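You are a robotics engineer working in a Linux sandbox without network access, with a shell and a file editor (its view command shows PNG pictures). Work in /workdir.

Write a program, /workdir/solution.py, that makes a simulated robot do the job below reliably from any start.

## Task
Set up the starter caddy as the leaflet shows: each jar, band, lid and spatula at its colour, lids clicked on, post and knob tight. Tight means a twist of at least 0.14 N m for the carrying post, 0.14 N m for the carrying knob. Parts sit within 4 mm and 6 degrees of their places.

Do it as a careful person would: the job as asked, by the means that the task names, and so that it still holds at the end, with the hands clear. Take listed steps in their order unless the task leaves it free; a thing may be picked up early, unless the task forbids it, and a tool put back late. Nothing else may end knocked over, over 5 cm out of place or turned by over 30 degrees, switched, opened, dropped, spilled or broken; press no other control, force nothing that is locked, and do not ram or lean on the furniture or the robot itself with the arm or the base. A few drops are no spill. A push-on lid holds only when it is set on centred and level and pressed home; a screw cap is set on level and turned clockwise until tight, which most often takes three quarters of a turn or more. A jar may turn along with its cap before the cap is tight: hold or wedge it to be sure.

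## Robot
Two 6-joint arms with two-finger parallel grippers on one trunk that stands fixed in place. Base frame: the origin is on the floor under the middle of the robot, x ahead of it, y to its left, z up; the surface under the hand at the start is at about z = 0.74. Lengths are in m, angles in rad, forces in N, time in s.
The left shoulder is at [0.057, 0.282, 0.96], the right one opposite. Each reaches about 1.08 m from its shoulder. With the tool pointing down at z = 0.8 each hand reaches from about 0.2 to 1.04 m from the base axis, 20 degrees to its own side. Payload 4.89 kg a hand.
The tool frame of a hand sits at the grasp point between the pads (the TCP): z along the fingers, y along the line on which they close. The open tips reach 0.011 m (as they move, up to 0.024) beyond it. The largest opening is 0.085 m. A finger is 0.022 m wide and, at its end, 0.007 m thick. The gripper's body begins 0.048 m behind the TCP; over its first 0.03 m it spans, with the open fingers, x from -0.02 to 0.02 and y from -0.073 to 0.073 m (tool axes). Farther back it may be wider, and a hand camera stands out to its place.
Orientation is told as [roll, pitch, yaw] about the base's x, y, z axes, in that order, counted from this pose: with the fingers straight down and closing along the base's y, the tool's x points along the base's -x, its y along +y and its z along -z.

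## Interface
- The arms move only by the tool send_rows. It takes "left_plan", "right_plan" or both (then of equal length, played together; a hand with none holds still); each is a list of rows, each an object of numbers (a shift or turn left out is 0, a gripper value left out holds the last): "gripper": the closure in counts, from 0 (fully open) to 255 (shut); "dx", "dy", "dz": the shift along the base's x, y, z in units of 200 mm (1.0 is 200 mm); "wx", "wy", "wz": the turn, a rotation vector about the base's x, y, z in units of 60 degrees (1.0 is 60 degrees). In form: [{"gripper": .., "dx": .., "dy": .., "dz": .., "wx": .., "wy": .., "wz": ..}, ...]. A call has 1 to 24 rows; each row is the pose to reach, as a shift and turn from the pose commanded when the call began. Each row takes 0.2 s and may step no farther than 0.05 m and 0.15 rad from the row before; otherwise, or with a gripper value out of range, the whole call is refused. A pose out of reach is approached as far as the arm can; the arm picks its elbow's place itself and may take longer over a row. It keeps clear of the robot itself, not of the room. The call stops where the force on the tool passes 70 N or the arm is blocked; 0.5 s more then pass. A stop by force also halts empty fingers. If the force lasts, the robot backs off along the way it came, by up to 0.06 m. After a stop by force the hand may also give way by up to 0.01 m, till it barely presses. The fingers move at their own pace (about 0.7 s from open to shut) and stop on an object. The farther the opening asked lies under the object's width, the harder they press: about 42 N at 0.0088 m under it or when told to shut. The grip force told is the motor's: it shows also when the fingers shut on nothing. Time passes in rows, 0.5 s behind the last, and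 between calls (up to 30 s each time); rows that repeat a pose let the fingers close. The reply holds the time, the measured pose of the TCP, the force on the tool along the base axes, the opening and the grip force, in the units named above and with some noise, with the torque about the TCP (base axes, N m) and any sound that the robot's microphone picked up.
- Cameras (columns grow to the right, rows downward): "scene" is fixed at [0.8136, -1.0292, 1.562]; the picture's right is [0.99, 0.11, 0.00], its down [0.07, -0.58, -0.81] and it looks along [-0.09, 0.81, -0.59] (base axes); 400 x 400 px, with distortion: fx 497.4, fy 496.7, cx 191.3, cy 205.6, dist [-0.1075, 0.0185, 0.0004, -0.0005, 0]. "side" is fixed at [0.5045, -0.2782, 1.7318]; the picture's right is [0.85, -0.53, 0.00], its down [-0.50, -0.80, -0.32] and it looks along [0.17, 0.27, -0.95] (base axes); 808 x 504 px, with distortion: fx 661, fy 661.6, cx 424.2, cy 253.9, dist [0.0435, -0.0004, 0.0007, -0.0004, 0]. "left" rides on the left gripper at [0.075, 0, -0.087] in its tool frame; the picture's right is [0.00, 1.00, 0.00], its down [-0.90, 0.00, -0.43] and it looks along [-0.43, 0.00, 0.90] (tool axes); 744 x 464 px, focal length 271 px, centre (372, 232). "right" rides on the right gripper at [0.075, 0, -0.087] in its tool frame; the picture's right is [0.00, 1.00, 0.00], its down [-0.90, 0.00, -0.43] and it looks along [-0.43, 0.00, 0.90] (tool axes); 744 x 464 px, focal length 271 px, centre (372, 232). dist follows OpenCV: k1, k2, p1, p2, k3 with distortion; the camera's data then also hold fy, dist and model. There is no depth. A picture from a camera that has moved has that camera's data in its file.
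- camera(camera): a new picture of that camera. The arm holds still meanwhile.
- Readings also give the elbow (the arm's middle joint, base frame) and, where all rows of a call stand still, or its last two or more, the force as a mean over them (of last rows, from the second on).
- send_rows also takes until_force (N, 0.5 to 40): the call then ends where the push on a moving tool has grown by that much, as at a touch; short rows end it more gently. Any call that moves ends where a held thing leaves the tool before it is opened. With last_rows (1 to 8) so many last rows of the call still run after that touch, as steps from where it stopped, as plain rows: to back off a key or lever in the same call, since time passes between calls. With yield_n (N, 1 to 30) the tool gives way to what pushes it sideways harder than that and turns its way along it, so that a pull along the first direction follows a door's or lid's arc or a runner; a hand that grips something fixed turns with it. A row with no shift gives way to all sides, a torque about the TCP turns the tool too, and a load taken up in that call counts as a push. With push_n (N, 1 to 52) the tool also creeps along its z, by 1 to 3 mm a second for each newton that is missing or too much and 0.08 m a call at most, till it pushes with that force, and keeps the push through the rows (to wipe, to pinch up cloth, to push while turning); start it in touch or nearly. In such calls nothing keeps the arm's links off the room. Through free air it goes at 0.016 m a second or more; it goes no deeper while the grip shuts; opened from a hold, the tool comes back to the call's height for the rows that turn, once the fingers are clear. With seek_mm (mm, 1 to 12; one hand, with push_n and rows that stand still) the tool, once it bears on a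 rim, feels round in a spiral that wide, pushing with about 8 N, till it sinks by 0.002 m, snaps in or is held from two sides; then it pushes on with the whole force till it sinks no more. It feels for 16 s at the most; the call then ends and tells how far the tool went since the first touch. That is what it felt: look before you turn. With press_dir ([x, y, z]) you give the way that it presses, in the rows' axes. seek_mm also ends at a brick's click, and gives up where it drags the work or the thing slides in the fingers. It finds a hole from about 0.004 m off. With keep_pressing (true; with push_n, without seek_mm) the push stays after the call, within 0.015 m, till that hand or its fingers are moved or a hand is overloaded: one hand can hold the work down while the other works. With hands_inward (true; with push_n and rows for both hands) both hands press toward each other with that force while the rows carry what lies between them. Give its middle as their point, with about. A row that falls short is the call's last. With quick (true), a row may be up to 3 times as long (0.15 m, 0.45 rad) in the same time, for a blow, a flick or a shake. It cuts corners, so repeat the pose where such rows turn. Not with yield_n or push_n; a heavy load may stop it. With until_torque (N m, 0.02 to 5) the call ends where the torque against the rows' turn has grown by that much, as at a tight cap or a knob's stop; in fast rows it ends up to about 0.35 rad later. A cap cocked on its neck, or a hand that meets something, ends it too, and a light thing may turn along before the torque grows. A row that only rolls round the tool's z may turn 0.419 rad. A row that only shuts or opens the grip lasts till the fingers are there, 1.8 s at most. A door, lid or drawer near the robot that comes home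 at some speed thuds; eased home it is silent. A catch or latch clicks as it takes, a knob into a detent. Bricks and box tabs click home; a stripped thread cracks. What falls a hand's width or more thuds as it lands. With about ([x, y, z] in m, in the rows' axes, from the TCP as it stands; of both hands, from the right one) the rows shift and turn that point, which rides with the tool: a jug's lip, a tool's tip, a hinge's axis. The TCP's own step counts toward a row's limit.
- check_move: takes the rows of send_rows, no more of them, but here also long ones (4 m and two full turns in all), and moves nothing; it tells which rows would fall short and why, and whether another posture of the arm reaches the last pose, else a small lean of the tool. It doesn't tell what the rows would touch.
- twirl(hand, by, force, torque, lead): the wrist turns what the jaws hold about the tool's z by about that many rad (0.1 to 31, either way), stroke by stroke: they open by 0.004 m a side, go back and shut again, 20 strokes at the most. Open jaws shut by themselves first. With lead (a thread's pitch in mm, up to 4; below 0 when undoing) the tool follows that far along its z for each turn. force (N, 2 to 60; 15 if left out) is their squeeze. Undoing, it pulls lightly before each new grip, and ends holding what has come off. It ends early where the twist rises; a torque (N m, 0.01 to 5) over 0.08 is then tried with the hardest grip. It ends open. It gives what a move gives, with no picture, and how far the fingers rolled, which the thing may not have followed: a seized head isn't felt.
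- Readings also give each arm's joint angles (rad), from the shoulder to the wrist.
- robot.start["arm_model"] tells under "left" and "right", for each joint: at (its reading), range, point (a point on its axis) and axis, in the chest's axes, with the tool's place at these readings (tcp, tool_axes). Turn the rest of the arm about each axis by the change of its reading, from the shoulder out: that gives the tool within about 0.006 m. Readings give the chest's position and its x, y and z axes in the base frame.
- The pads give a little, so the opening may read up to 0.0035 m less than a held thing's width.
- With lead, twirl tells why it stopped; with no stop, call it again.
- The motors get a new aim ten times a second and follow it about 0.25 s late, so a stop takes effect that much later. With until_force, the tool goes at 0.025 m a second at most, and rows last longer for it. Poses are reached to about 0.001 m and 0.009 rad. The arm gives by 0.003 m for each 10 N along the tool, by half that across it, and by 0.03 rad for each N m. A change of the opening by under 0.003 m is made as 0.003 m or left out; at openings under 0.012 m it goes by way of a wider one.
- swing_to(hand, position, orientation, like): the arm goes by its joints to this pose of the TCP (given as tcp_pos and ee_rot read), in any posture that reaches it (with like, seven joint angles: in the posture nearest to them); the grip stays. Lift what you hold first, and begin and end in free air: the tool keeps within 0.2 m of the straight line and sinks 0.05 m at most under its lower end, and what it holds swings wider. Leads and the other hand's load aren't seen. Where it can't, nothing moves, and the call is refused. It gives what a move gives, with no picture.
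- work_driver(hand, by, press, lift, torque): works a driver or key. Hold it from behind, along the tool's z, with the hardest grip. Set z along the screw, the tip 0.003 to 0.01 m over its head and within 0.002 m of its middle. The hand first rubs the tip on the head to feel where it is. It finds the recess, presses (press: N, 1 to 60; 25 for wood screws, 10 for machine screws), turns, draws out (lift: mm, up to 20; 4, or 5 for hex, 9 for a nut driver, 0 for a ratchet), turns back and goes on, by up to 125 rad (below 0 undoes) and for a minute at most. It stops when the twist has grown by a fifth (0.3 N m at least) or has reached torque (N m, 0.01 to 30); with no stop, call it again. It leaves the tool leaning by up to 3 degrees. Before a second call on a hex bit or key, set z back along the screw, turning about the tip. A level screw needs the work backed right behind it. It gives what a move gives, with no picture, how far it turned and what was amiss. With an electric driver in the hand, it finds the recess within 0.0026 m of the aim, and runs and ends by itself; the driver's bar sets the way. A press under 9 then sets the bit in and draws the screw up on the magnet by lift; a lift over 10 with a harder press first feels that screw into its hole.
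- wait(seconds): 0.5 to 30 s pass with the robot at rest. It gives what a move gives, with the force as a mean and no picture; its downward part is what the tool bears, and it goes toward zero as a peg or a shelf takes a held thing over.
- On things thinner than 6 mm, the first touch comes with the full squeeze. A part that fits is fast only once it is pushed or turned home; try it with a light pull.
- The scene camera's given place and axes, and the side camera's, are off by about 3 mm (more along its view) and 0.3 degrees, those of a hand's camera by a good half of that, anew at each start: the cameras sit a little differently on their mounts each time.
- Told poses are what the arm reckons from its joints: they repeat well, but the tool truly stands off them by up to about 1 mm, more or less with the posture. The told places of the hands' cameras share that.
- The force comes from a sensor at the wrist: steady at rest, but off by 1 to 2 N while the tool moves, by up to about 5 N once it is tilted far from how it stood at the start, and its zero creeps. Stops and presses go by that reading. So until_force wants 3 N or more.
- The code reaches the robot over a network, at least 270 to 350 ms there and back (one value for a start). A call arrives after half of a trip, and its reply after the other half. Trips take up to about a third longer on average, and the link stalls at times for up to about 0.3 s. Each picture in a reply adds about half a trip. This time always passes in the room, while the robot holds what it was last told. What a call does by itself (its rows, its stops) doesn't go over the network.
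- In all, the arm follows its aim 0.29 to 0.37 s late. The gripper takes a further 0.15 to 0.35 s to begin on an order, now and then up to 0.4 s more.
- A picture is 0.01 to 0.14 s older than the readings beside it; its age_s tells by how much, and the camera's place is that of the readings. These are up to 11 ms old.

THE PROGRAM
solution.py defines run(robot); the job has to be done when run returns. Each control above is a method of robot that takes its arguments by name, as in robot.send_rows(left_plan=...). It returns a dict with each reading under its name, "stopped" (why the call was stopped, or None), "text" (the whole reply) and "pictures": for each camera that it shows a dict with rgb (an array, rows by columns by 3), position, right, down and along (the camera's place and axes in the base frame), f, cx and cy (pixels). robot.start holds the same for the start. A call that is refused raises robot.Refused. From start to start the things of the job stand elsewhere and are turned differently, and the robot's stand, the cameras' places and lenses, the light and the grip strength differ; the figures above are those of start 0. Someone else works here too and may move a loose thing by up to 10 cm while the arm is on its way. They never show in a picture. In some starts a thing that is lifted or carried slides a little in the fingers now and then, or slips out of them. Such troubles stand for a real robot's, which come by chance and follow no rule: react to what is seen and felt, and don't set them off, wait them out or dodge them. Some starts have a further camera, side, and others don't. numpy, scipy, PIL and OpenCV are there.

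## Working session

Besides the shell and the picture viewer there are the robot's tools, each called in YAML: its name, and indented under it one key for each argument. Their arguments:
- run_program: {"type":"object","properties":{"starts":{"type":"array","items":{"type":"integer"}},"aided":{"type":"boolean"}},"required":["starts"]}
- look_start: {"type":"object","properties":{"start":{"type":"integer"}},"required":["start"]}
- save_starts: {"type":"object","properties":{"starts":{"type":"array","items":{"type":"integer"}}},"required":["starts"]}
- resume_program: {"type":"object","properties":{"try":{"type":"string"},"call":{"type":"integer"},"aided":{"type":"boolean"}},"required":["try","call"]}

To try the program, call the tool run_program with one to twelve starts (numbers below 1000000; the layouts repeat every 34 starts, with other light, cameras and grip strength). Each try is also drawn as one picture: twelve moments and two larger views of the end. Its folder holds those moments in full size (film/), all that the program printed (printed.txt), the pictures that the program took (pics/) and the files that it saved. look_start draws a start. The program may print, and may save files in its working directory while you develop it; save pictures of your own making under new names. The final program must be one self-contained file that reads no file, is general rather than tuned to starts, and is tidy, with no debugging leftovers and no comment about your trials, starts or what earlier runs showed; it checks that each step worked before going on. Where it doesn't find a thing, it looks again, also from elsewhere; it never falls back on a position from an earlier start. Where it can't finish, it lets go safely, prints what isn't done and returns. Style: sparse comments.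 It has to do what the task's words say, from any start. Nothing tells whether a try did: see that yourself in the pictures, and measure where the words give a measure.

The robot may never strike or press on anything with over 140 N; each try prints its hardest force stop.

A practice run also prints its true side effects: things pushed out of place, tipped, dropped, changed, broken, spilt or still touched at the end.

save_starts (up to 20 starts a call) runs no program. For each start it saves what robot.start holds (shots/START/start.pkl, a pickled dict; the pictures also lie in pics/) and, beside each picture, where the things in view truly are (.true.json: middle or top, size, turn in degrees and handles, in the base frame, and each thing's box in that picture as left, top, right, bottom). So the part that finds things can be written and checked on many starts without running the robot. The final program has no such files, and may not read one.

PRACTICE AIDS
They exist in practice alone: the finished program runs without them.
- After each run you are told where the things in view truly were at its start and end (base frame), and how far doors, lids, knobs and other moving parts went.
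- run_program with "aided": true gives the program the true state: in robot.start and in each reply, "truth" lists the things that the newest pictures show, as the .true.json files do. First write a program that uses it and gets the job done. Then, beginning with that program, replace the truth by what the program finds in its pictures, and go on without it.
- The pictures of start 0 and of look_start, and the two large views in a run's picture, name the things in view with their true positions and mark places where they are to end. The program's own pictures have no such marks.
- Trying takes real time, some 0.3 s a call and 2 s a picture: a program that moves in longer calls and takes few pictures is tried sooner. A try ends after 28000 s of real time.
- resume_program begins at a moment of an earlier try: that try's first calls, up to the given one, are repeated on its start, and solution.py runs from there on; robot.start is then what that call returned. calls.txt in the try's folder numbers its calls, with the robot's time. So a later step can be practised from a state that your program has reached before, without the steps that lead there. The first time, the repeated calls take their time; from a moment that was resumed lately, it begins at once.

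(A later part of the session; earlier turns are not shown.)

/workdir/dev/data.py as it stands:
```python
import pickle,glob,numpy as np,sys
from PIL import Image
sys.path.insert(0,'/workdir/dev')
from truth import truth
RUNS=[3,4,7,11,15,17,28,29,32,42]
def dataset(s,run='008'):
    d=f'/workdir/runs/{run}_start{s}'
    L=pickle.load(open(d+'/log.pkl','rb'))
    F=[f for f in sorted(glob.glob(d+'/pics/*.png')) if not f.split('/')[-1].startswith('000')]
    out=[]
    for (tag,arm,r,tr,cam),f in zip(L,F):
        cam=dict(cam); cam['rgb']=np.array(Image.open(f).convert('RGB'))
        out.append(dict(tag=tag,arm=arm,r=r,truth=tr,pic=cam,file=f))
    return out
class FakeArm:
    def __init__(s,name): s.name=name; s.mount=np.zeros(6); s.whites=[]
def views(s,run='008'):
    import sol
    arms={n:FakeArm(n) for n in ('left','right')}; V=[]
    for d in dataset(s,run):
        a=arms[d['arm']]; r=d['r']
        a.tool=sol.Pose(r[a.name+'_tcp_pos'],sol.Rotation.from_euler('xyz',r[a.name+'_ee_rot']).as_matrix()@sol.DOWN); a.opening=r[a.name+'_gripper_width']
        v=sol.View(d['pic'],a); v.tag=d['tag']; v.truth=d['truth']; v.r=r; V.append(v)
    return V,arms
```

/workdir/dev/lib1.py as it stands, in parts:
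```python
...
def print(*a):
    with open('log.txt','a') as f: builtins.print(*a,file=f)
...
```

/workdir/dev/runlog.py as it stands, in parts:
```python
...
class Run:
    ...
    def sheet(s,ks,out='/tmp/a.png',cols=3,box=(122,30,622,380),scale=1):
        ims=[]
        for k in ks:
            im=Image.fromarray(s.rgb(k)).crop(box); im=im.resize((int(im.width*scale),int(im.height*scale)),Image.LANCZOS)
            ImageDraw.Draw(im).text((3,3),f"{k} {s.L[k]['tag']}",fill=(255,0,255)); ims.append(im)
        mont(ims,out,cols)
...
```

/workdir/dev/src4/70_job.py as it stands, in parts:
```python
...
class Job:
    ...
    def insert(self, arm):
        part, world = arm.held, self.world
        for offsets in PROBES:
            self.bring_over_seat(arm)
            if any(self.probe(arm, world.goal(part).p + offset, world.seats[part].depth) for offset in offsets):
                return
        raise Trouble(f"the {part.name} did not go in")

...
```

```bash
cd /workdir; grep -v "cand\|^found\|  base" runs/026_start146/log.txt | awk '/^thermometer t/{f=1} f' | cut -c1-190 | head -50; echo ======; grep -v "cand\|^found\|  base" runs/026_start151/log.txt | awk '/^blue lid t/{f=1} f' | cut -c1-190 | head -190
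```

```text
thermometer t 1406 right lean 7 w 36.0 54.0 cost 0.9 
  sight 120 0.82 0.74 [-0.1, -2.4, 0.0] tilt [-50.0, 26.9]
  gripped 36.1 34.5 [0.1, 0.3, 0.3]
  hold 122 0.88 [0.0, 0.5, 0.0] 0.4 
  hold 123 0.93 [-0.1, 0.3, -0.0] 0.1 
  swing -2.4 
  hold 124 0.88 [-0.7, -0.0, 1.1] 0.1 
  swing -4.4 
  hold 125 0.73 [10.0, -0.2, -0.7] 5.4 
  swing -0.0 
  hold 126 0.96 [0.0, 0.5, -0.0] 0.3 
  swing -5.3 
  hold 127 0.75 [9.8, -0.1, -0.7] 5.3 
  swing -0.0 
TROUBLE the thermometer does not stay still in the fingers
  hold 128 0.86 [0.1, -0.5, 0.1] 0.3 
  swing 2.3 
  hold 129 0.83 [0.1, 0.1, 0.0] 0.2 
  swing -0.3 
  probe [0.0, 0.0] [0.3, -0.4] 4 True height -1.0 of 26.0 [0.2, 0.4] [0.8, 0.2, 1.5]
  locate thermometer [898.8, -97.9, 787.0] [130, 131, 132] 0.44 [804.0, -188.2, 746.0]
  close [130, 131, 132, 133, 134] 0.73 [894.2, -100.4, 746.0] 3 
thermometer t 1504 right lean 7 w 36.0 54.0 cost 0.7 
  sight 135 0.81 0.78 [5.2, 4.1, 0.2] tilt [-104.1, -26.6]
thermometer t 1515 right lean 0 w 36.0 54.0 cost 0.7 
  sight 137 0.79 0.73 [-1.8, -2.8, -0.1] tilt [-84.5, 0.3]
  gripped 35.2 39.2 [0.5, 0.0, 0.0]
  hold 139 0.84 [-0.4, -3.2, -0.1] 1.6 
  hold 140 0.89 [-0.0, 0.1, -0.1] 0.0 
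  swing -0.3 
  probe [0.0, 0.0] [-0.1, -0.1] 4 True height 0.3 of 22.0 [0.0, 0.1] [1.2, 0.0, 1.4]
  prop [-0.3, 0.9, 0.4] [0.3, -7.3, 105.0] [1.5, 0.0, 1.6]
  confirm thermometer 141 0.65 0.69 [0.1, -0.0, -1.1] [-76.5, 39.7] mid [0.3, -3.7]  
  confirm knob 142 0.81 0.73 [0.2, 0.2, -0.2] [-1.9, -3.0] mid [-0.2, 0.1]  
  confirm blue lid 142 0.87 0.74 [0.2, 0.1, -1.4] [-1.2, -5.5] mid [-0.1, 0.2]  
  confirm green lid 142 0.93 0.86 [0.3, -0.1, -1.3] [-0.3, -7.8] mid [0.0, 0.3]  
  confirm yellow lid 142 0.78 0.66 [0.3, 0.2, -1.5] [-2.6, -4.9] mid [-0.3, 0.2]  
  confirm red lid 142 0.85 0.82 [1.0, -0.5, -1.5] [-1.2, -7.0] mid [0.0, 1.1]  
  confirm blue spatula 142 0.81 0.85 [-0.5, 0.1, 0.1] [0.1, -0.7] mid [0.2, -0.4] 0 
  confirm green spatula 142 0.83 0.91 [-0.4, 0.2, -0.0] [1.0, 1.9] mid [-0.1, -0.4] -1 
  confirm yellow spatula 142 0.77 0.81 [0.1, 0.3, 0.1] [-0.6, 0.4] mid [-0.3, -0.1] -2 
  confirm red spatula 142 0.79 0.93 [0.3, 0.7, -0.1] [-1.0, 0.8] mid [-0.8, -0.1] 0 
  confirm pen 142 0.65 0.8 [-0.0, 0.1, 0.5] [-2.7, -2.0] mid [0.2, -0.1]  
  confirm thermometer 142 0.9 0.77 [0.2, 0.1, 0.2] [-72.3, 35.3] mid [0.2, -3.4]  
cpu 64
======
blue lid t 916 right lean 0 w 55.0 73.0 cost 1.7 
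  sight 67 0.89 0.94 [-0.1, 0.5, 0.0] tilt [0.0, 0.0]
  gripped 45.2 0.0 [-0.1, 0.1, 0.4]
TROUBLE the blue lid was not between the fingers
  locate blue lid [371.5, 115.1, 755.0] [68, 69, 70] 0.93 [370.8, 45.0, 740.0]
  close [68, 69, 70, 71, 72] 0.94 [370.8, 45.0, 740.0] 0 
blue lid t 958 right lean 0 w 55.0 73.0 cost 1.7 
  sight 73 0.89 0.91 [0.0, 0.5, 0.0] tilt [0.0, 0.0]
  gripped 54.9 30.2 [-0.0, -0.3, 0.5]
  hold 74 0.95 [0.0, 0.3, 0.1] 0.0 
  hold 75 0.92 [-0.0, 0.0, 0.1] 0.0 
  probe [0.0, 0.0] [-0.6, 0.2] 4 True height -0.2 of 11.7 [0.2, 0.7] [0.1, -0.1, 1.7]
  confirm blue lid 76 0.72 0.73 [0.8, -0.0, -0.8] [9.1, -0.7] mid [0.6, 0.7]  
 fasten blue lid t 999 right lean 15 cost 1.6
    ! 1010 right ['heard: snap', 'stopped in row 19 (right hand): the force on the tool changed by as much as was asked; the commanded pose now ']
  press 20 [0.2, 0.1, -3.6] heard: snap
  confirm blue lid 78 0.83 0.82 [-0.0, -0.3, -1.1] [4.5, 3.8] mid [0.2, -0.2]  
green lid t 1012 right lean 0 w 55.0 73.0 cost 1.7 
  sight 79 0.89 0.97 [0.4, 0.4, 0.0] tilt [0.0, 0.0]
  gripped 54.0 27.8 [0.2, -0.2, -0.5]
  hold 80 0.9 [0.0, 0.2, 0.2] 0.0 
  hold 81 0.84 [0.1, 0.1, 0.1] 0.0 
  probe [0.0, 0.0] [-0.3, 0.2] 4 True height -0.3 of 11.7 [0.4, 0.5] [0.1, 0.0, 1.5]
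  confirm green lid 82 0.72 0.77 [0.3, 0.3, -0.1] [4.1, -0.5] mid [0.0, 0.4]  
 fasten green lid t 1049 right lean 15 cost 1.6
    ! 1060 right ['heard: snap', 'stopped in row 18 (right hand): the force on the tool changed by as much as was asked; the commanded pose now ']
  press 20 [-0.1, -0.0, -3.7] heard: snap
  confirm green lid 84 0.86 0.84 [-0.2, -0.0, -0.5] [3.2, 0.4] mid [-0.1, -0.2]  
yellow lid t 1062 right lean 0 w 55.0 73.0 cost 1.7 
  sight 85 0.89 0.84 [-0.3, -0.6, 0.0] tilt [0.0, 0.0]
  gripped 54.0 28.0 [-0.2, 0.1, 0.1]
  hold 86 0.86 [-0.6, 0.3, 0.0] 0.0 
  hold 87 0.88 [0.1, 0.1, 0.0] 0.0 
  probe [0.0, 0.0] [0.4, 0.2] 4 True height -0.1 of 11.7 [0.6, 0.5] [-0.3, 0.3, 1.6]
  confirm yellow lid 88 0.66 0.55 [-0.2, -0.0, 0.3] [3.2, 2.1] mid [-0.1, -0.1]  
 fasten yellow lid t 1094 right lean 15 cost 1.7
    ! 1110 right ['heard: snap', 'stopped in row 19 (right hand): the force on the tool changed by as much as was asked; the commanded pose now ']
  press 20 [0.5, -0.7, -3.8] heard: snap
  confirm yellow lid 90 0.76 0.78 [0.0, -0.1, -0.8] [2.1, 6.6] mid [0.1, 0.0]  
red lid t 1112 left lean 0 w 55.0 73.0 cost 1.9 
  sight 91 0.87 0.85 [0.2, 0.4, 0.0] tilt [0.0, 0.0]
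  gripped 54.3 30.9 [0.0, -0.4, -0.4]
  hold 92 0.81 [0.2, 0.1, 0.0] 0.0 
  hold 93 0.6 [0.0, -0.1, -0.1] 0.0 
  probe [0.0, 0.0] [-0.1, 0.3] 4 True height -0.2 of 11.7 [-0.1, 0.0] [1.0, -0.3, 0.6]
  confirm red lid 94 0.64 0.67 [0.0, -0.1, -0.1] [5.1, -0.1] mid [0.2, -0.0]  
 fasten red lid t 1156 left lean 15 cost 1.6
    ! 1167 left ['heard: snap', 'stopped in row 19 (left hand): the force on the tool changed by as much as was asked; the commanded pose now l']
  press 20 [0.1, 0.1, -2.3] heard: snap
  confirm red lid 96 0.84 0.88 [-0.0, -0.2, -0.2] [3.0, 0.9] mid [0.2, -0.1]  
blue spatula t 1169 right lean 0 w 21.0 39.0 cost 0.7 
  sight 97 0.94 0.9 [-2.0, 0.2, 0.0] tilt [-1.4, 2.1]
  gripped 22.0 34.9 [-0.1, 0.2, 0.0]
  hold 99 0.92 [-0.5, 0.0, -0.1] 0.0 
  hold 100 0.88 [-0.0, 0.0, -0.0] 0.1 
  probe [0.0, 0.0] [0.3, -0.3] 4 True height 0.1 of 22.0 [0.8, -0.0] [-0.1, 0.1, 1.0]
  confirm blue spatula 101 0.9 0.8 [0.7, -0.2, 0.1] [-1.0, 3.3] mid [0.4, 0.5] 0 
green spatula t 1212 right lean 0 w 21.0 39.0 cost 0.6 
  sight 102 0.94 0.92 [-1.3, 0.4, 0.0] tilt [1.4, 2.9]
  gripped 22.0 34.8 [0.3, -0.3, 0.5]
  hold 104 0.91 [-0.6, 1.0, -0.0] 0.4 
  hold 105 0.93 [0.1, -0.2, 0.0] 0.0 
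  probe [0.0, 0.0] [-0.5, 0.1] 4 True height -0.3 of 22.0 [-0.0, 0.0] [0.0, 0.3, 1.0]
  confirm green spatula 106 0.93 0.88 [-0.2, 0.3, 0.1] [0.7, -2.0] mid [-0.2, -0.0] 0 
yellow spatula t 1262 right lean 0 w 6.0 24.0 cost 0.2 
  sight 107 0.86 0.88 [-2.2, 0.5, 0.0] tilt [-0.9, -1.3]
  gripped 6.0 33.7 [0.2, -0.1, 0.1]
  hold 109 0.93 [-0.5, 0.3, -0.0] 0.1 
    ! 1285 right ['stopped in row 9 (right hand): the held thing left the tool; the commanded pose is now the measured one']
TROUBLE the yellow spatula slipped out of the fingers
  locate yellow spatula [738.8, -91.0, 755.0] [110, 111, 112] 0.34 [682.3, -94.6, 804.9]
  close [110, 111, 112, 113, 114] 0.31 [648.3, -125.9, 871.0] 141 
  locate yellow spatula [800.0, -20.0, 755.0] [115, 116, 117] 0.62 [786.0, -114.8, 744.0]
  close [115, 116, 117, 118, 119] 0.66 [785.5, -115.1, 744.7] 70 
yellow spatula t 1347 right lean 52 w 11.0 29.0 cost 8.4 
  sight 120 0.81 0.79 [0.2, -0.2, -0.6] tilt [-830.9, 432.7]
  gripped 10.8 35.5 [-0.1, -0.1, -0.1]
  hold 122 0.81 [-0.3, 0.4, 0.0] 0.5 
  hold 123 0.82 [-0.1, -0.1, 0.0] 0.2 
  probe [0.0, 0.0] [0.5, 0.5] 4 True height 22.0 of 22.0 [0.3, 0.9] [1.0, -1.4, 2.4]
  hold 124 0.72 [-0.1, 0.1, 0.9] 0.1 
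  probe [0.0, 0.0] [0.3, 0.2] 4 True height 22.0 of 22.0 [0.3, 0.2] [1.4, -1.8, 2.3]
  hold 125 0.75 [-0.1, -0.2, 0.0] 0.1 
  probe [-0.5, 0.8] [0.1, 0.3] 4 True height 0.4 of 22.0 [-0.2, 0.1] [0.7, -1.6, 3.3]
  confirm yellow spatula 126 0.9 0.84 [-0.1, 0.1, -0.1] [-7.3, 0.2] mid [-0.4, -0.3] 176 
red spatula t 1426 right lean 0 w 21.0 39.0 cost 0.6 
  sight 127 0.92 0.91 [-1.9, 0.7, 0.0] tilt [-1.7, 1.1]
  gripped 22.0 32.6 [0.2, 0.4, -0.1]
  hold 129 0.97 [-0.3, -0.9, 0.1] 0.5 
  hold 130 0.88 [-0.1, 0.2, -0.2] 0.1 
  probe [0.0, 0.0] [0.3, -0.1] 4 True height 0.2 of 22.0 [0.0, 0.2] [0.7, -0.3, 0.8]
  confirm red spatula 131 0.88 0.83 [-0.4, -0.2, 0.2] [-0.2, 1.3] mid [-0.2, -0.4] 0 
pen t 1475 right lean 0 w 14.0 32.0 cost 0.0 
  sight 132 0.8 0.79 [-1.3, 0.3, 0.0] tilt [0.9, 2.6]
  gripped 14.4 31.8 [-0.5, 0.3, 0.2]
  hold 134 0.95 [-0.4, -0.0, 0.0] 0.0 
  hold 135 0.95 [-0.0, 0.0, 0.0] 0.0 
  probe [0.0, 0.0] [-0.6, 0.4] 4 True height 0.1 of 22.0 [-0.2, 0.5] [0.3, 0.0, 1.2]
  confirm pen 136 0.62 0.95 [-0.2, 0.2, 0.2] [-0.2, 4.0] mid [-0.5, 0.2]  
thermometer t 1527 right lean 45 w 5.0 23.0 cost 7.2 
  sight 137 0.77 0.75 [-0.8, -1.4, 0.0] tilt [-114.5, -980.2]
  gripped 4.8 31.8 [2.8, 2.7, -2.8]
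  hold 139 0.37 [0.1, 0.7, -0.0] 0.3 
  hold 140 0.72 [1.5, -0.1, 0.9] 0.1 
  swing 5.4 
  hold 141 0.89 [0.0, -0.1, -0.0] 0.0 
  swing 3.4 
  hold 142 0.88 [0.0, -0.2, -0.0] 0.5 
  swing -0.0 
  probe [0.0, 0.0] [-0.3, 0.1] 4 True height -2.6 of 22.0 [0.2, 0.5] [-0.9, -5.3, 0.1]
  prop [-0.0, 0.9, -2.3] [0.0, -7.3, 102.3] [-0.2, -5.6, -0.1]
  confirm thermometer 143 0.88 0.74 [-0.1, 0.1, -0.8] [7.4, -21.2] mid [1.0, 0.4]  
  confirm knob 144 0.78 0.7 [0.1, 0.1, -0.3] [-5.3, 1.3] mid [-0.1, 0.1]  
  confirm blue lid 144 0.88 0.8 [0.2, -0.5, -1.3] [-1.1, 9.8] mid [0.4, -0.1]  
  confirm green lid 144 0.87 0.76 [0.3, 0.0, -1.1] [2.0, 0.8] mid [0.2, 0.2]  
  confirm yellow lid 144 0.78 0.72 [0.2, 0.1, -1.4] [0.2, -0.6] mid [0.1, 0.3]  
  confirm red lid 144 0.9 0.84 [0.1, -0.3, -0.1] [3.1, 8.7] mid [0.2, -0.1]  
  confirm blue spatula 144 0.77 0.82 [0.7, -0.5, 0.6] [-5.5, 1.3] mid [0.5, -0.0] -1 
  confirm green spatula 144 0.87 0.85 [-0.2, 0.4, 0.1] [1.4, -5.6] mid [-0.1, -0.1] -1 
  confirm yellow spatula 144 0.77 0.75 [0.5, -0.5, -0.4] [0.8, 3.5] mid [0.6, 0.2] 177 
  confirm red spatula 144 0.74 0.83 [0.4, -0.3, -0.2] [-2.3, 1.8] mid [0.3, 0.1] 0 
  confirm pen 144 0.7 0.8 [-0.3, -0.3, 0.1] [-1.3, 3.7] mid [-0.2, -0.3]  
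  confirm thermometer 144 0.86 0.64 [0.4, 0.1, 0.6] [-49.6, -83.4] mid [1.8, -3.8]  
TROUBLE the thermometer stands askew
thermometer t 1623 right lean 0 w 36.0 54.0 cost 0.3 
  sight 148 0.82 0.64 [0.1, -0.3, 0.1] tilt [-46.5, -88.7]
  gripped 35.2 27.3 [-0.6, 0.5, -0.3]
  hold 150 0.89 [0.0, -0.0, 0.1] 0.1 
  hold 151 0.88 [-0.0, -0.2, 0.1] 0.1 
  swing 1.1 
  probe [0.0, 0.0] [0.4, 0.0] 4 True height 22.6 of 22.0 [0.5, 0.1] [0.0, 0.1, 0.9]
  hold 152 0.91 [-0.0, -0.0, -0.0] 0.0 
  swing 0.3 
  probe [0.0, 0.0] [-0.4, -0.7] 4 True height 0.6 of 22.0 [-0.2, -0.6] [0.3, 0.4, 1.5]
  prop [0.1, 0.4, 0.7] [-0.1, -7.9, 105.4] [0.3, 0.5, 0.8]
  confirm thermometer 153 0.83 0.74 [0.7, -0.8, -0.5] [-61.5, -45.7] mid [0.7, -3.3]  
  confirm knob 154 0.78 0.68 [-0.0, 0.1, -0.0] [0.8, 0.5] mid [-0.1, 0.1]  
  confirm blue lid 154 0.88 0.84 [0.0, -0.4, -1.2] [-0.1, 8.5] mid [0.3, -0.2]  
  confirm green lid 154 0.87 0.8 [0.2, -0.1, -1.1] [0.3, 2.7] mid [0.2, 0.1]  
  confirm yellow lid 154 0.79 0.74 [-0.1, 0.1, -1.2] [1.9, -1.3] mid [-0.1, 0.0]  
  confirm red lid 154 0.88 0.87 [0.0, -0.2, 0.0] [4.7, 6.6] mid [0.2, -0.1]  
  confirm blue spatula 154 0.76 0.82 [-0.1, -0.2, -0.2] [-3.6, 5.2] mid [0.5, -0.0] -1 
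  confirm green spatula 154 0.87 0.86 [-0.1, -0.1, -0.1] [2.5, -5.5] mid [-0.1, -0.2] -1 
  confirm yellow spatula 154 0.74 0.76 [-0.3, 0.1, -0.0] [1.9, 3.9] mid [0.3, 0.1] 175 
TROUBLE the yellow spatula stands askew
  confirm red spatula 154 0.7 0.8 [-0.1, -0.1, 0.1] [-1.8, 2.2] mid [0.3, 0.0] 0 
  confirm pen 154 0.69 0.81 [-0.3, -0.2, 0.4] [-0.8, 6.4] mid [-0.4, -0.5]  
  confirm thermometer 154 0.89 0.7 [0.3, -0.1, 0.5] [-61.0, -57.0] mid [0.4, -3.5]  
yellow spatula t 1711 right lean 0 w 6.0 24.0 cost 0.2 
  sight 158 0.54 0.77 [0.1, -0.6, 0.0] tilt [0.5, 0.5]
  gripped 6.0 33.1 [-0.3, 0.2, 0.1]
  hold 160 0.85 [0.6, 0.6, 0.0] 0.2 
  hold 161 0.85 [-0.1, -0.2, -0.0] 0.2 
  probe [0.0, 0.0] [-0.2, -0.1] 4 True height -0.7 of 22.0 [0.2, 0.3] [0.3, 0.1, 0.6]
  confirm yellow spatula 162 0.49 0.8 [0.3, 0.2, -0.0] [-2.5, -0.7] mid [-0.0, 0.2] 177 
  confirm knob 163 0.78 0.67 [0.1, -0.0, -0.2] [1.6, 0.9] mid [0.1, 0.1]  
  confirm blue lid 163 0.87 0.81 [0.1, -0.5, -1.3] [3.1, 5.7] mid [0.4, -0.2]  
  confirm green lid 163 0.86 0.77 [0.4, -0.2, -1.2] [-1.5, 4.9] mid [0.4, 0.1]  
  confirm yellow lid 163 0.75 0.68 [0.1, 0.2, -1.4] [1.8, 0.6] mid [-0.1, 0.2]  
  confirm red lid 163 0.89 0.83 [0.2, -0.2, -0.2] [1.7, 6.7] mid [0.3, 0.0]  
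  confirm blue spatula 163 0.73 0.81 [0.2, -0.1, -0.2] [-4.6, 4.6] mid [0.7, -0.0] -1 
  confirm green spatula 163 0.86 0.87 [0.2, 0.2, -0.1] [1.1, -5.6] mid [-0.1, 0.1] -1 
  confirm red spatula 163 0.7 0.8 [-0.0, 0.3, -0.2] [0.3, 1.8] mid [0.2, 0.2] 0 
  confirm pen 163 0.69 0.82 [0.2, -0.0, -0.1] [-1.1, 6.1] mid [-0.2, -0.4]  
  confirm thermometer 163 0.89 0.72 [0.2, -0.2, -0.1] [-64.3, -56.0] mid [0.6, -3.6]  
  confirm yellow spatula 163 0.65 0.72 [0.3, -0.1, -0.6] [-1.1, 2.9] mid [0.1, 0.3] -178 
cpu 91
```

```bash
cd /workdir; cat dev/runlog.py; for d in runs/02[236]*; do grep "confirm .* lid" $d/log.txt | tail -4 | awk '{gsub(/[\[\],]/,""); printf "%s ", $9} END{print ""}'; done | paste - - - - ; grep -h "  press" runs/02[236]*/log.txt | awk '{gsub(/[\[\],]/,""); print $2, int($5*2-0.5)/2}' | sort | uniq -c
```

```text
import sys,glob,pickle;sys.path.insert(0,'/workdir/dev')
from PIL import Image
from sol import *
from show import *
from data import FakeArm
class Run:
    def __init__(s,name):
        s.d=glob.glob(f'/workdir/runs/{name}')[0]
        s.L=pickle.load(open(s.d+'/log.pkl','rb'))
        s.F=[f for f in sorted(glob.glob(s.d+'/pics/*.png'),key=lambda f:int(f.split('/')[-1].split('_')[0])) if not f.split('/')[-1].startswith('000')]
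        s.F=s.F[-len(s.L):]
        s.arms={n:FakeArm(n) for n in ('left','right')}
        s.mounts={n:[x for x in s.L if x['arm']==n][-1]['mount'] for n in s.arms if any(x['arm']==n for x in s.L)}
        for k in range(min(6,len(s.L))): s.view(k)
    def recalibrate(s):
        W=s.world(14)
        for n,a in s.arms.items():
            V=[s.view(k) for k in s.find('calib') if s.L[k]['arm']==n]
            calibrate(a,W.base.outlines,W.base.pose,V); s.mounts[n]=a.mount
        return s
    def find(s,text): return [k for k,e in enumerate(s.L) if text in e['tag']]
    def rgb(s,k): return np.array(Image.open(s.F[k]).convert('RGB'))
    def view(s,k):
        e=s.L[k]; a=s.arms[e['arm']]; a.tool=Pose(*e['tool']); a.opening=e['opening']
        a.mount=s.mounts[e['arm']]
        v=View(dict(e['cam'],rgb=s.rgb(k)),a); v.tag=e['tag']; v.e=e
        return v
    def world(s,k):
        D=s.L[k]['world']; W=World()
        for p in [W.base,W.rack]+W.parts:
            if p.name in D['parts']: p.pose=Pose(*D['parts'][p.name])
            if p.name in D['seated'] and p.pose: W.seated[p]=W.base.pose.inverse()@p.pose
        for q in D['scenery']: W.scenery.append(make_leaflet()); W.scenery[-1].pose=Pose(*q)
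        for p,R,sol_ in D.get('boxes',()): W.scenery.append(Part('box',None,sol_,[])); W.scenery[-1].pose=Pose(p,R)
        W.named={p.name:p for p in [W.base,W.rack]+W.parts}
        return W
    def sheet(s,ks,out='/tmp/a.png',cols=3,box=(122,30,622,380),scale=1):
        ims=[]
        for k in ks:
            im=Image.fromarray(s.rgb(k)).crop(box); im=im.resize((int(im.width*scale),int(im.height*scale)),Image.LANCZOS)
            ImageDraw.Draw(im).text((3,3),f"{k} {s.L[k]['tag']}",fill=(255,0,255)); ims.append(im)
        mont(ims,out,cols)
if __name__=='__main__':
    r=Run(sys.argv[1]); r.sheet([k for t in sys.argv[2:] for k in ([int(t)] if t.isdigit() else r.find(t))])
-1.1 -1.2 -1.4 -1.2 	-1.6 -1.3 -1.5 -1.3 	-0.6 0.1 -0.8 -0.3 	-1.5 -1.6 -1.5 -1.5 
-1.3 -1.2 -1.1 -0.9 	-1.5 -1.5 -1.4 -1.7 	-1.6 -1.8 -1.5 -1.5 	-1.4 -1.3 -1.3 -1.2 
-1.5 -1.2 -1.4 -1.5 	-1.3 -1.2 -1.2 -1.2 	-1.5 -1.3 -1.8 -1.7 	-1.6 -1.3 -1.3 -1.3 
-1.3 -1.4 -1.2 -1.6 	-1.9 -1.7 -1.8 -1.8 	-1.5 -1.7 -1.5 -1.6 	-1.2 -1.2 -1.0 -1.1 
-1.2 -1.1 -1.4 -1.6 	-0.9 -1.0 -0.4 -1.0 	-1.9 -1.5 -1.5 -1.6 	-1.4 -1.3 -1.3 -1.3 
-1.2 -1.2 -1.3 0.1 	-1.3 -1.0 -1.2 -1.1 	-1.5 -1.3 -1.3 -1.3 	-1.6 -1.5 -1.3 -1.6 
-1.4 -1.4 -1.1 -1.2 	-1.4 -1.3 -1.5 -1.5 	-1.4 -1.4 -1.3 -1.5 	-1.5 -1.8 -1.6 -1.8 
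-1.3 -1.2 -0.8 -1.3 	-1.2 -1.1 -1.1 -1.2 	-1.3 -1.2 -1.4 -0.2 	-1.5 -1.3 -1.2 -1.4 
-1.2 -1.3 -0.8 -0.8 	-1.3 -1.4 -1.4 -1.3 	-1.3 -1.3 -1.0 -1.2 	-1.5 -1.4 -1.4 -1.4 
      5 20 -2
     13 20 -2.5
     20 20 -3
     35 20 -3.5
     23 20 -4
     10 20 -5
      3 20 -5.5
     15 20 -6
     16 20 -6.5
      2 20 -7
      1 20 -7.5
      5 40 -3
      7 40 -3.5
      5 40 -4
      7 40 -6
      5 40 -6.5
      1 40 -7
```

```bash
cd /workdir; awk '$0 ~ /116[0-9]\./' runs/026_start151/calls.txt | cut -c1-200 | head; head -3 runs/026_start151/calls.txt | cut -c1-200; python - <<'E'
import sys;sys.path.insert(0,'dev')
from runlog import *
r=Run('026_start150'); r.sheet([116,117,118,119,120,156],box=(272,130,472,330),scale=2)
E
```

```text
477 1162.0 s send_rows
478 1166.7 s send_rows
479 1168.8 s send_rows
480 1169.2 s camera
1 3.0 s send_rows
2 5.3 s send_rows
3 5.7 s camera
```

View /tmp/a.png

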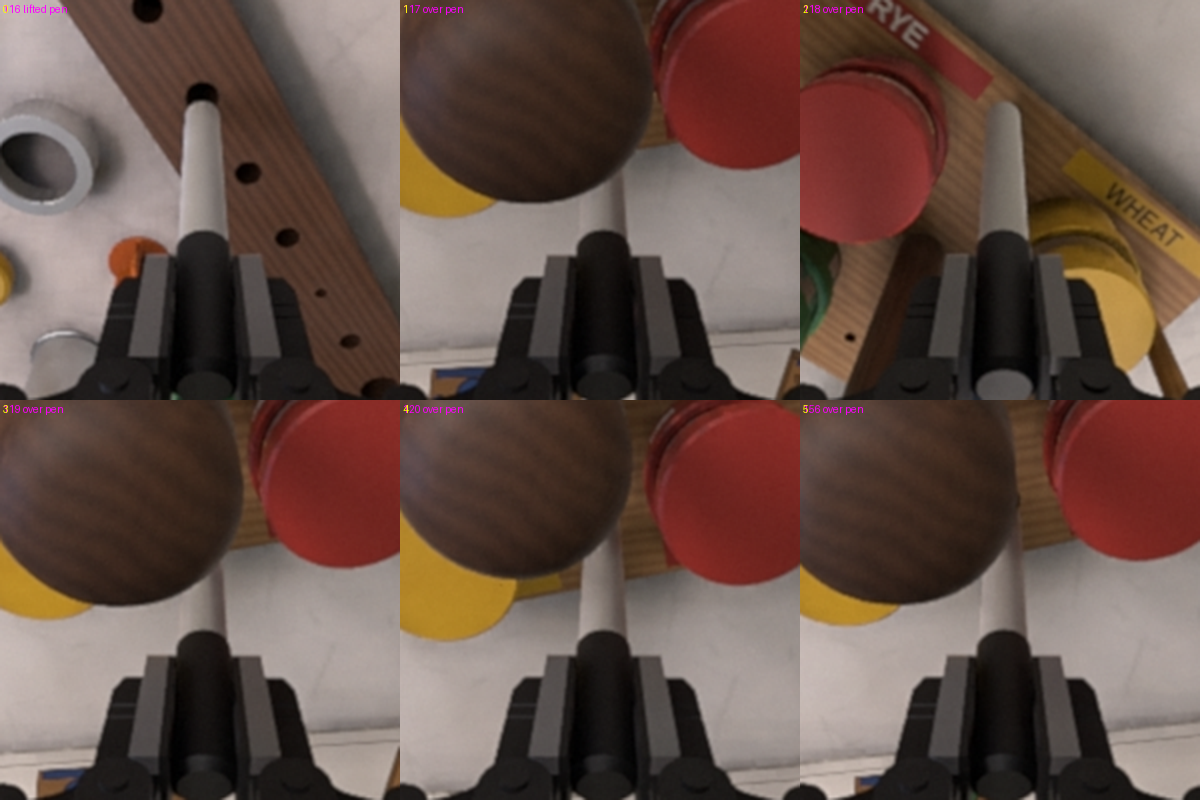

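```bash
cd /workdir; python - <<'E'
import sys;sys.path.insert(0,'dev')
from runlog import *
r=Run('026_start146'); r.sheet([122,123,124,125,126,127,128,140],box=(322,140,422,300),scale=3,cols=4)
E
cp solution.py /tmp/sol_debug.py
cat > solution.py <<'E'
def run(robot):
    print(robot.start['left_tcp_pos'], robot.start['left_wrist_force'])
    r = robot.send_rows(left_plan=[dict(dz=-0.005*k) for k in range(1, 15)], until_force=20)
    print(r['text'])
    r = robot.send_rows(left_plan=[dict(dz=0.1*k) for k in range(1, 4)])
    print(r['left_wrist_force'])
E
```

```text
(no output)
```

View /tmp/a.png

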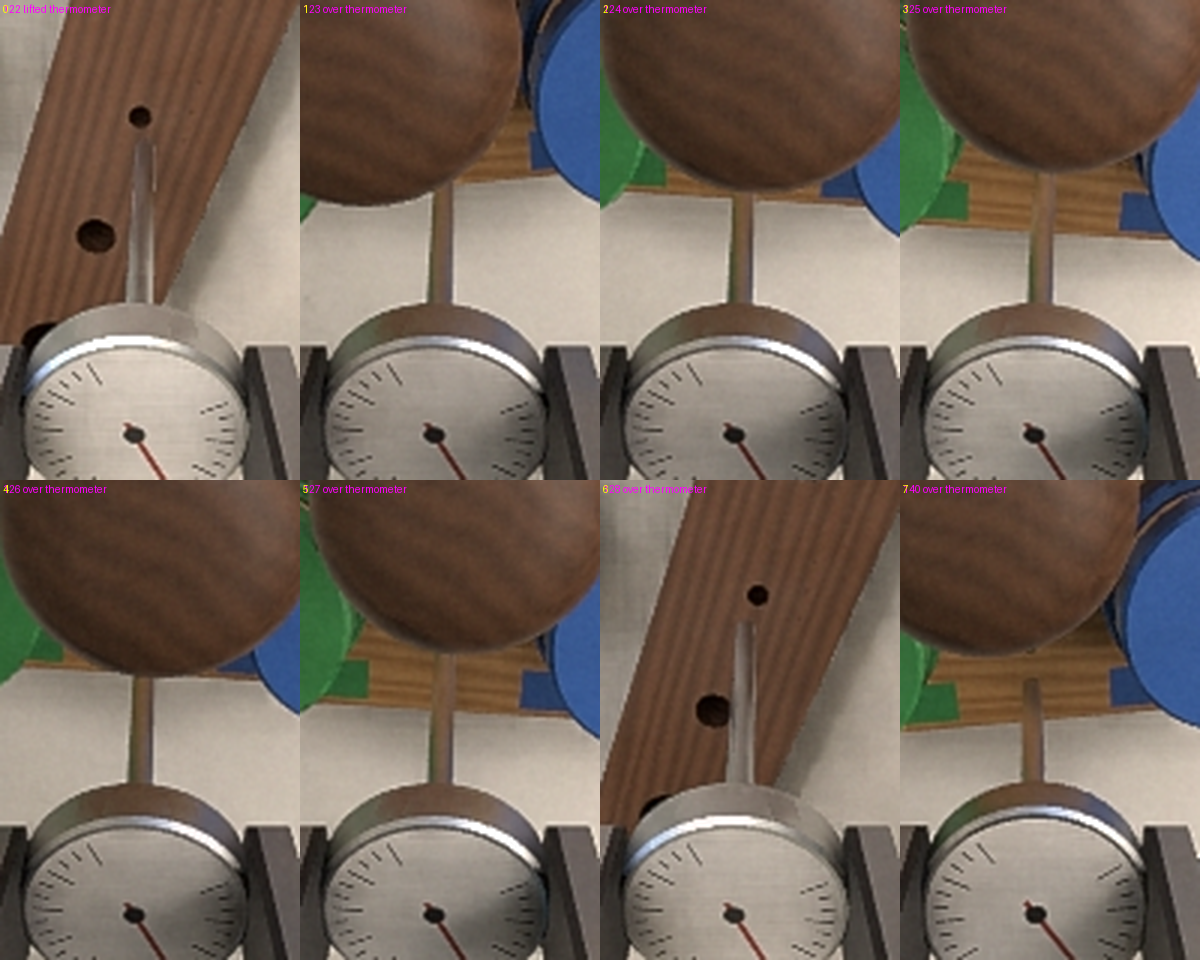

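resume_program:
  try: "026_start151"
  call: 478
  aided: true

```text
start 151: the program ran to its end; ended at 1171 s after 2 calls; force stops 0; side effects: none; picture: runs/027_start151/film.png
truly, at the start (base frame, m): caddy base middle [0.602, -0.018, 0.76], turned -47.0 degrees; rye starter jar middle [0.399, -0.032, 0.779], turned 157.0 degrees; level band middle [0.715, -0.217, 0.746], turned -68.0 degrees; jar spatula middle [0.799, -0.276, 0.812], turned -41.0 degrees; wheat starter jar middle [0.683, 0.203, 0.779], turned 165.0 degrees; level band middle [0.632, -0.289, 0.746], turned 26.0 degrees; jar spatula middle [0.882, -0.18, 0.812], turned -41.0 degrees; spelt starter jar middle [0.452, 0.07, 0.779], turned -45.0 degrees; level band middle [0.874, -0.044, 0.746], turned -147.0 degrees; jar spatula middle [0.745, -0.339, 0.812], turned -41.0 degrees; barley starter jar middle [0.572, 0.192, 0.779], turned -39.0 degrees; level band middle [0.76, -0.104, 0.746], turned -47.0 degrees; jar spatula middle [0.827, -0.244, 0.812], turned -41.0 degrees; long thermometer middle [1.038, -0.035, 0.75], turned -7.0 degrees; marker pen middle [0.772, -0.308, 0.81], turned -41.0 degrees; jar lid middle [0.604, 0.299, 0.748], turned -128.0 degrees
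truly, at the end (base frame, m): caddy base middle [0.601, -0.018, 0.76], turned -48.0 degrees; rye starter jar middle [0.599, 0.047, 0.789], turned 175.0 degrees; level band middle [0.599, 0.047, 0.796], turned -39.0 degrees; jar spatula middle [0.799, -0.276, 0.812], turned -41.0 degrees; wheat starter jar middle [0.665, -0.027, 0.789], turned 165.0 degrees; level band middle [0.665, -0.027, 0.796], turned 66.0 degrees; jar spatula middle [0.882, -0.18, 0.812], turned -41.0 degrees; spelt starter jar middle [0.536, -0.008, 0.789], turned -55.0 degrees; level band middle [0.536, -0.008, 0.796], turned -127.0 degrees; jar spatula middle [0.745, -0.339, 0.812], turned -41.0 degrees; barley starter jar middle [0.603, -0.083, 0.789], turned -39.0 degrees; level band middle [0.603, -0.082, 0.796], turned 26.0 degrees; jar spatula middle [0.827, -0.244, 0.812], turned -41.0 degrees; long thermometer middle [1.038, -0.035, 0.75], turned -7.0 degrees; marker pen middle [0.772, -0.308, 0.81], turned -41.0 degrees; jar lid middle [0.599, 0.047, 0.824], turned -168.0 degrees
[0.5932, 0.0507, 0.8584] [-0.1, -0.6, 4.7]
time: 1169.8
left_tcp_pos: [0.5933, 0.0507, 0.8584]
left_ee_rot: [0.0, -0.26, -0.457]
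left_wrist_force: [0.2, 0.0, 3.7]
left_wrist_torque: [0.1, 0.13, 0.0]
left_gripper_width: 0.0204
left_gripper_force: 0.1
left_joint angles: [0.391, 0.471, 0.0, 1.868, 2.599, 1.553, -0.065]
left_elbow: [0.2359, 0.34, 1.339]
right_tcp_pos: [0.4195, -0.4386, 1.0992]
right_ee_rot: [-0.002, -0.003, 0.002]
right_wrist_force: [0.3, 0.7, 0.8]
right_wrist_torque: [-0.11, 0.05, 0.03]
right_gripper_width: 0.02
right_gripper_force: 0.0
right_joint angles: [-0.433, -0.382, 0.0, 1.988, 1.611, 1.571, -0.435]
right_elbow: [-0.0809, -0.3469, 1.3539]
left joints allow a turn about the tool's z of: [2.967, -2.967]
chest position: [0.0, -0.0002, 0.9598]
chest axes: [[1.0, 0.0, 0.0001], [0.0, 1.0, 0.0], [-0.0001, 0.0, 1.0]]
stopped in row 11 (left hand): the force on the tool changed by as much as was asked; the commanded pose now lies on the row's line, as far along as the tool got
[0.6, -0.2, 1.1]
```

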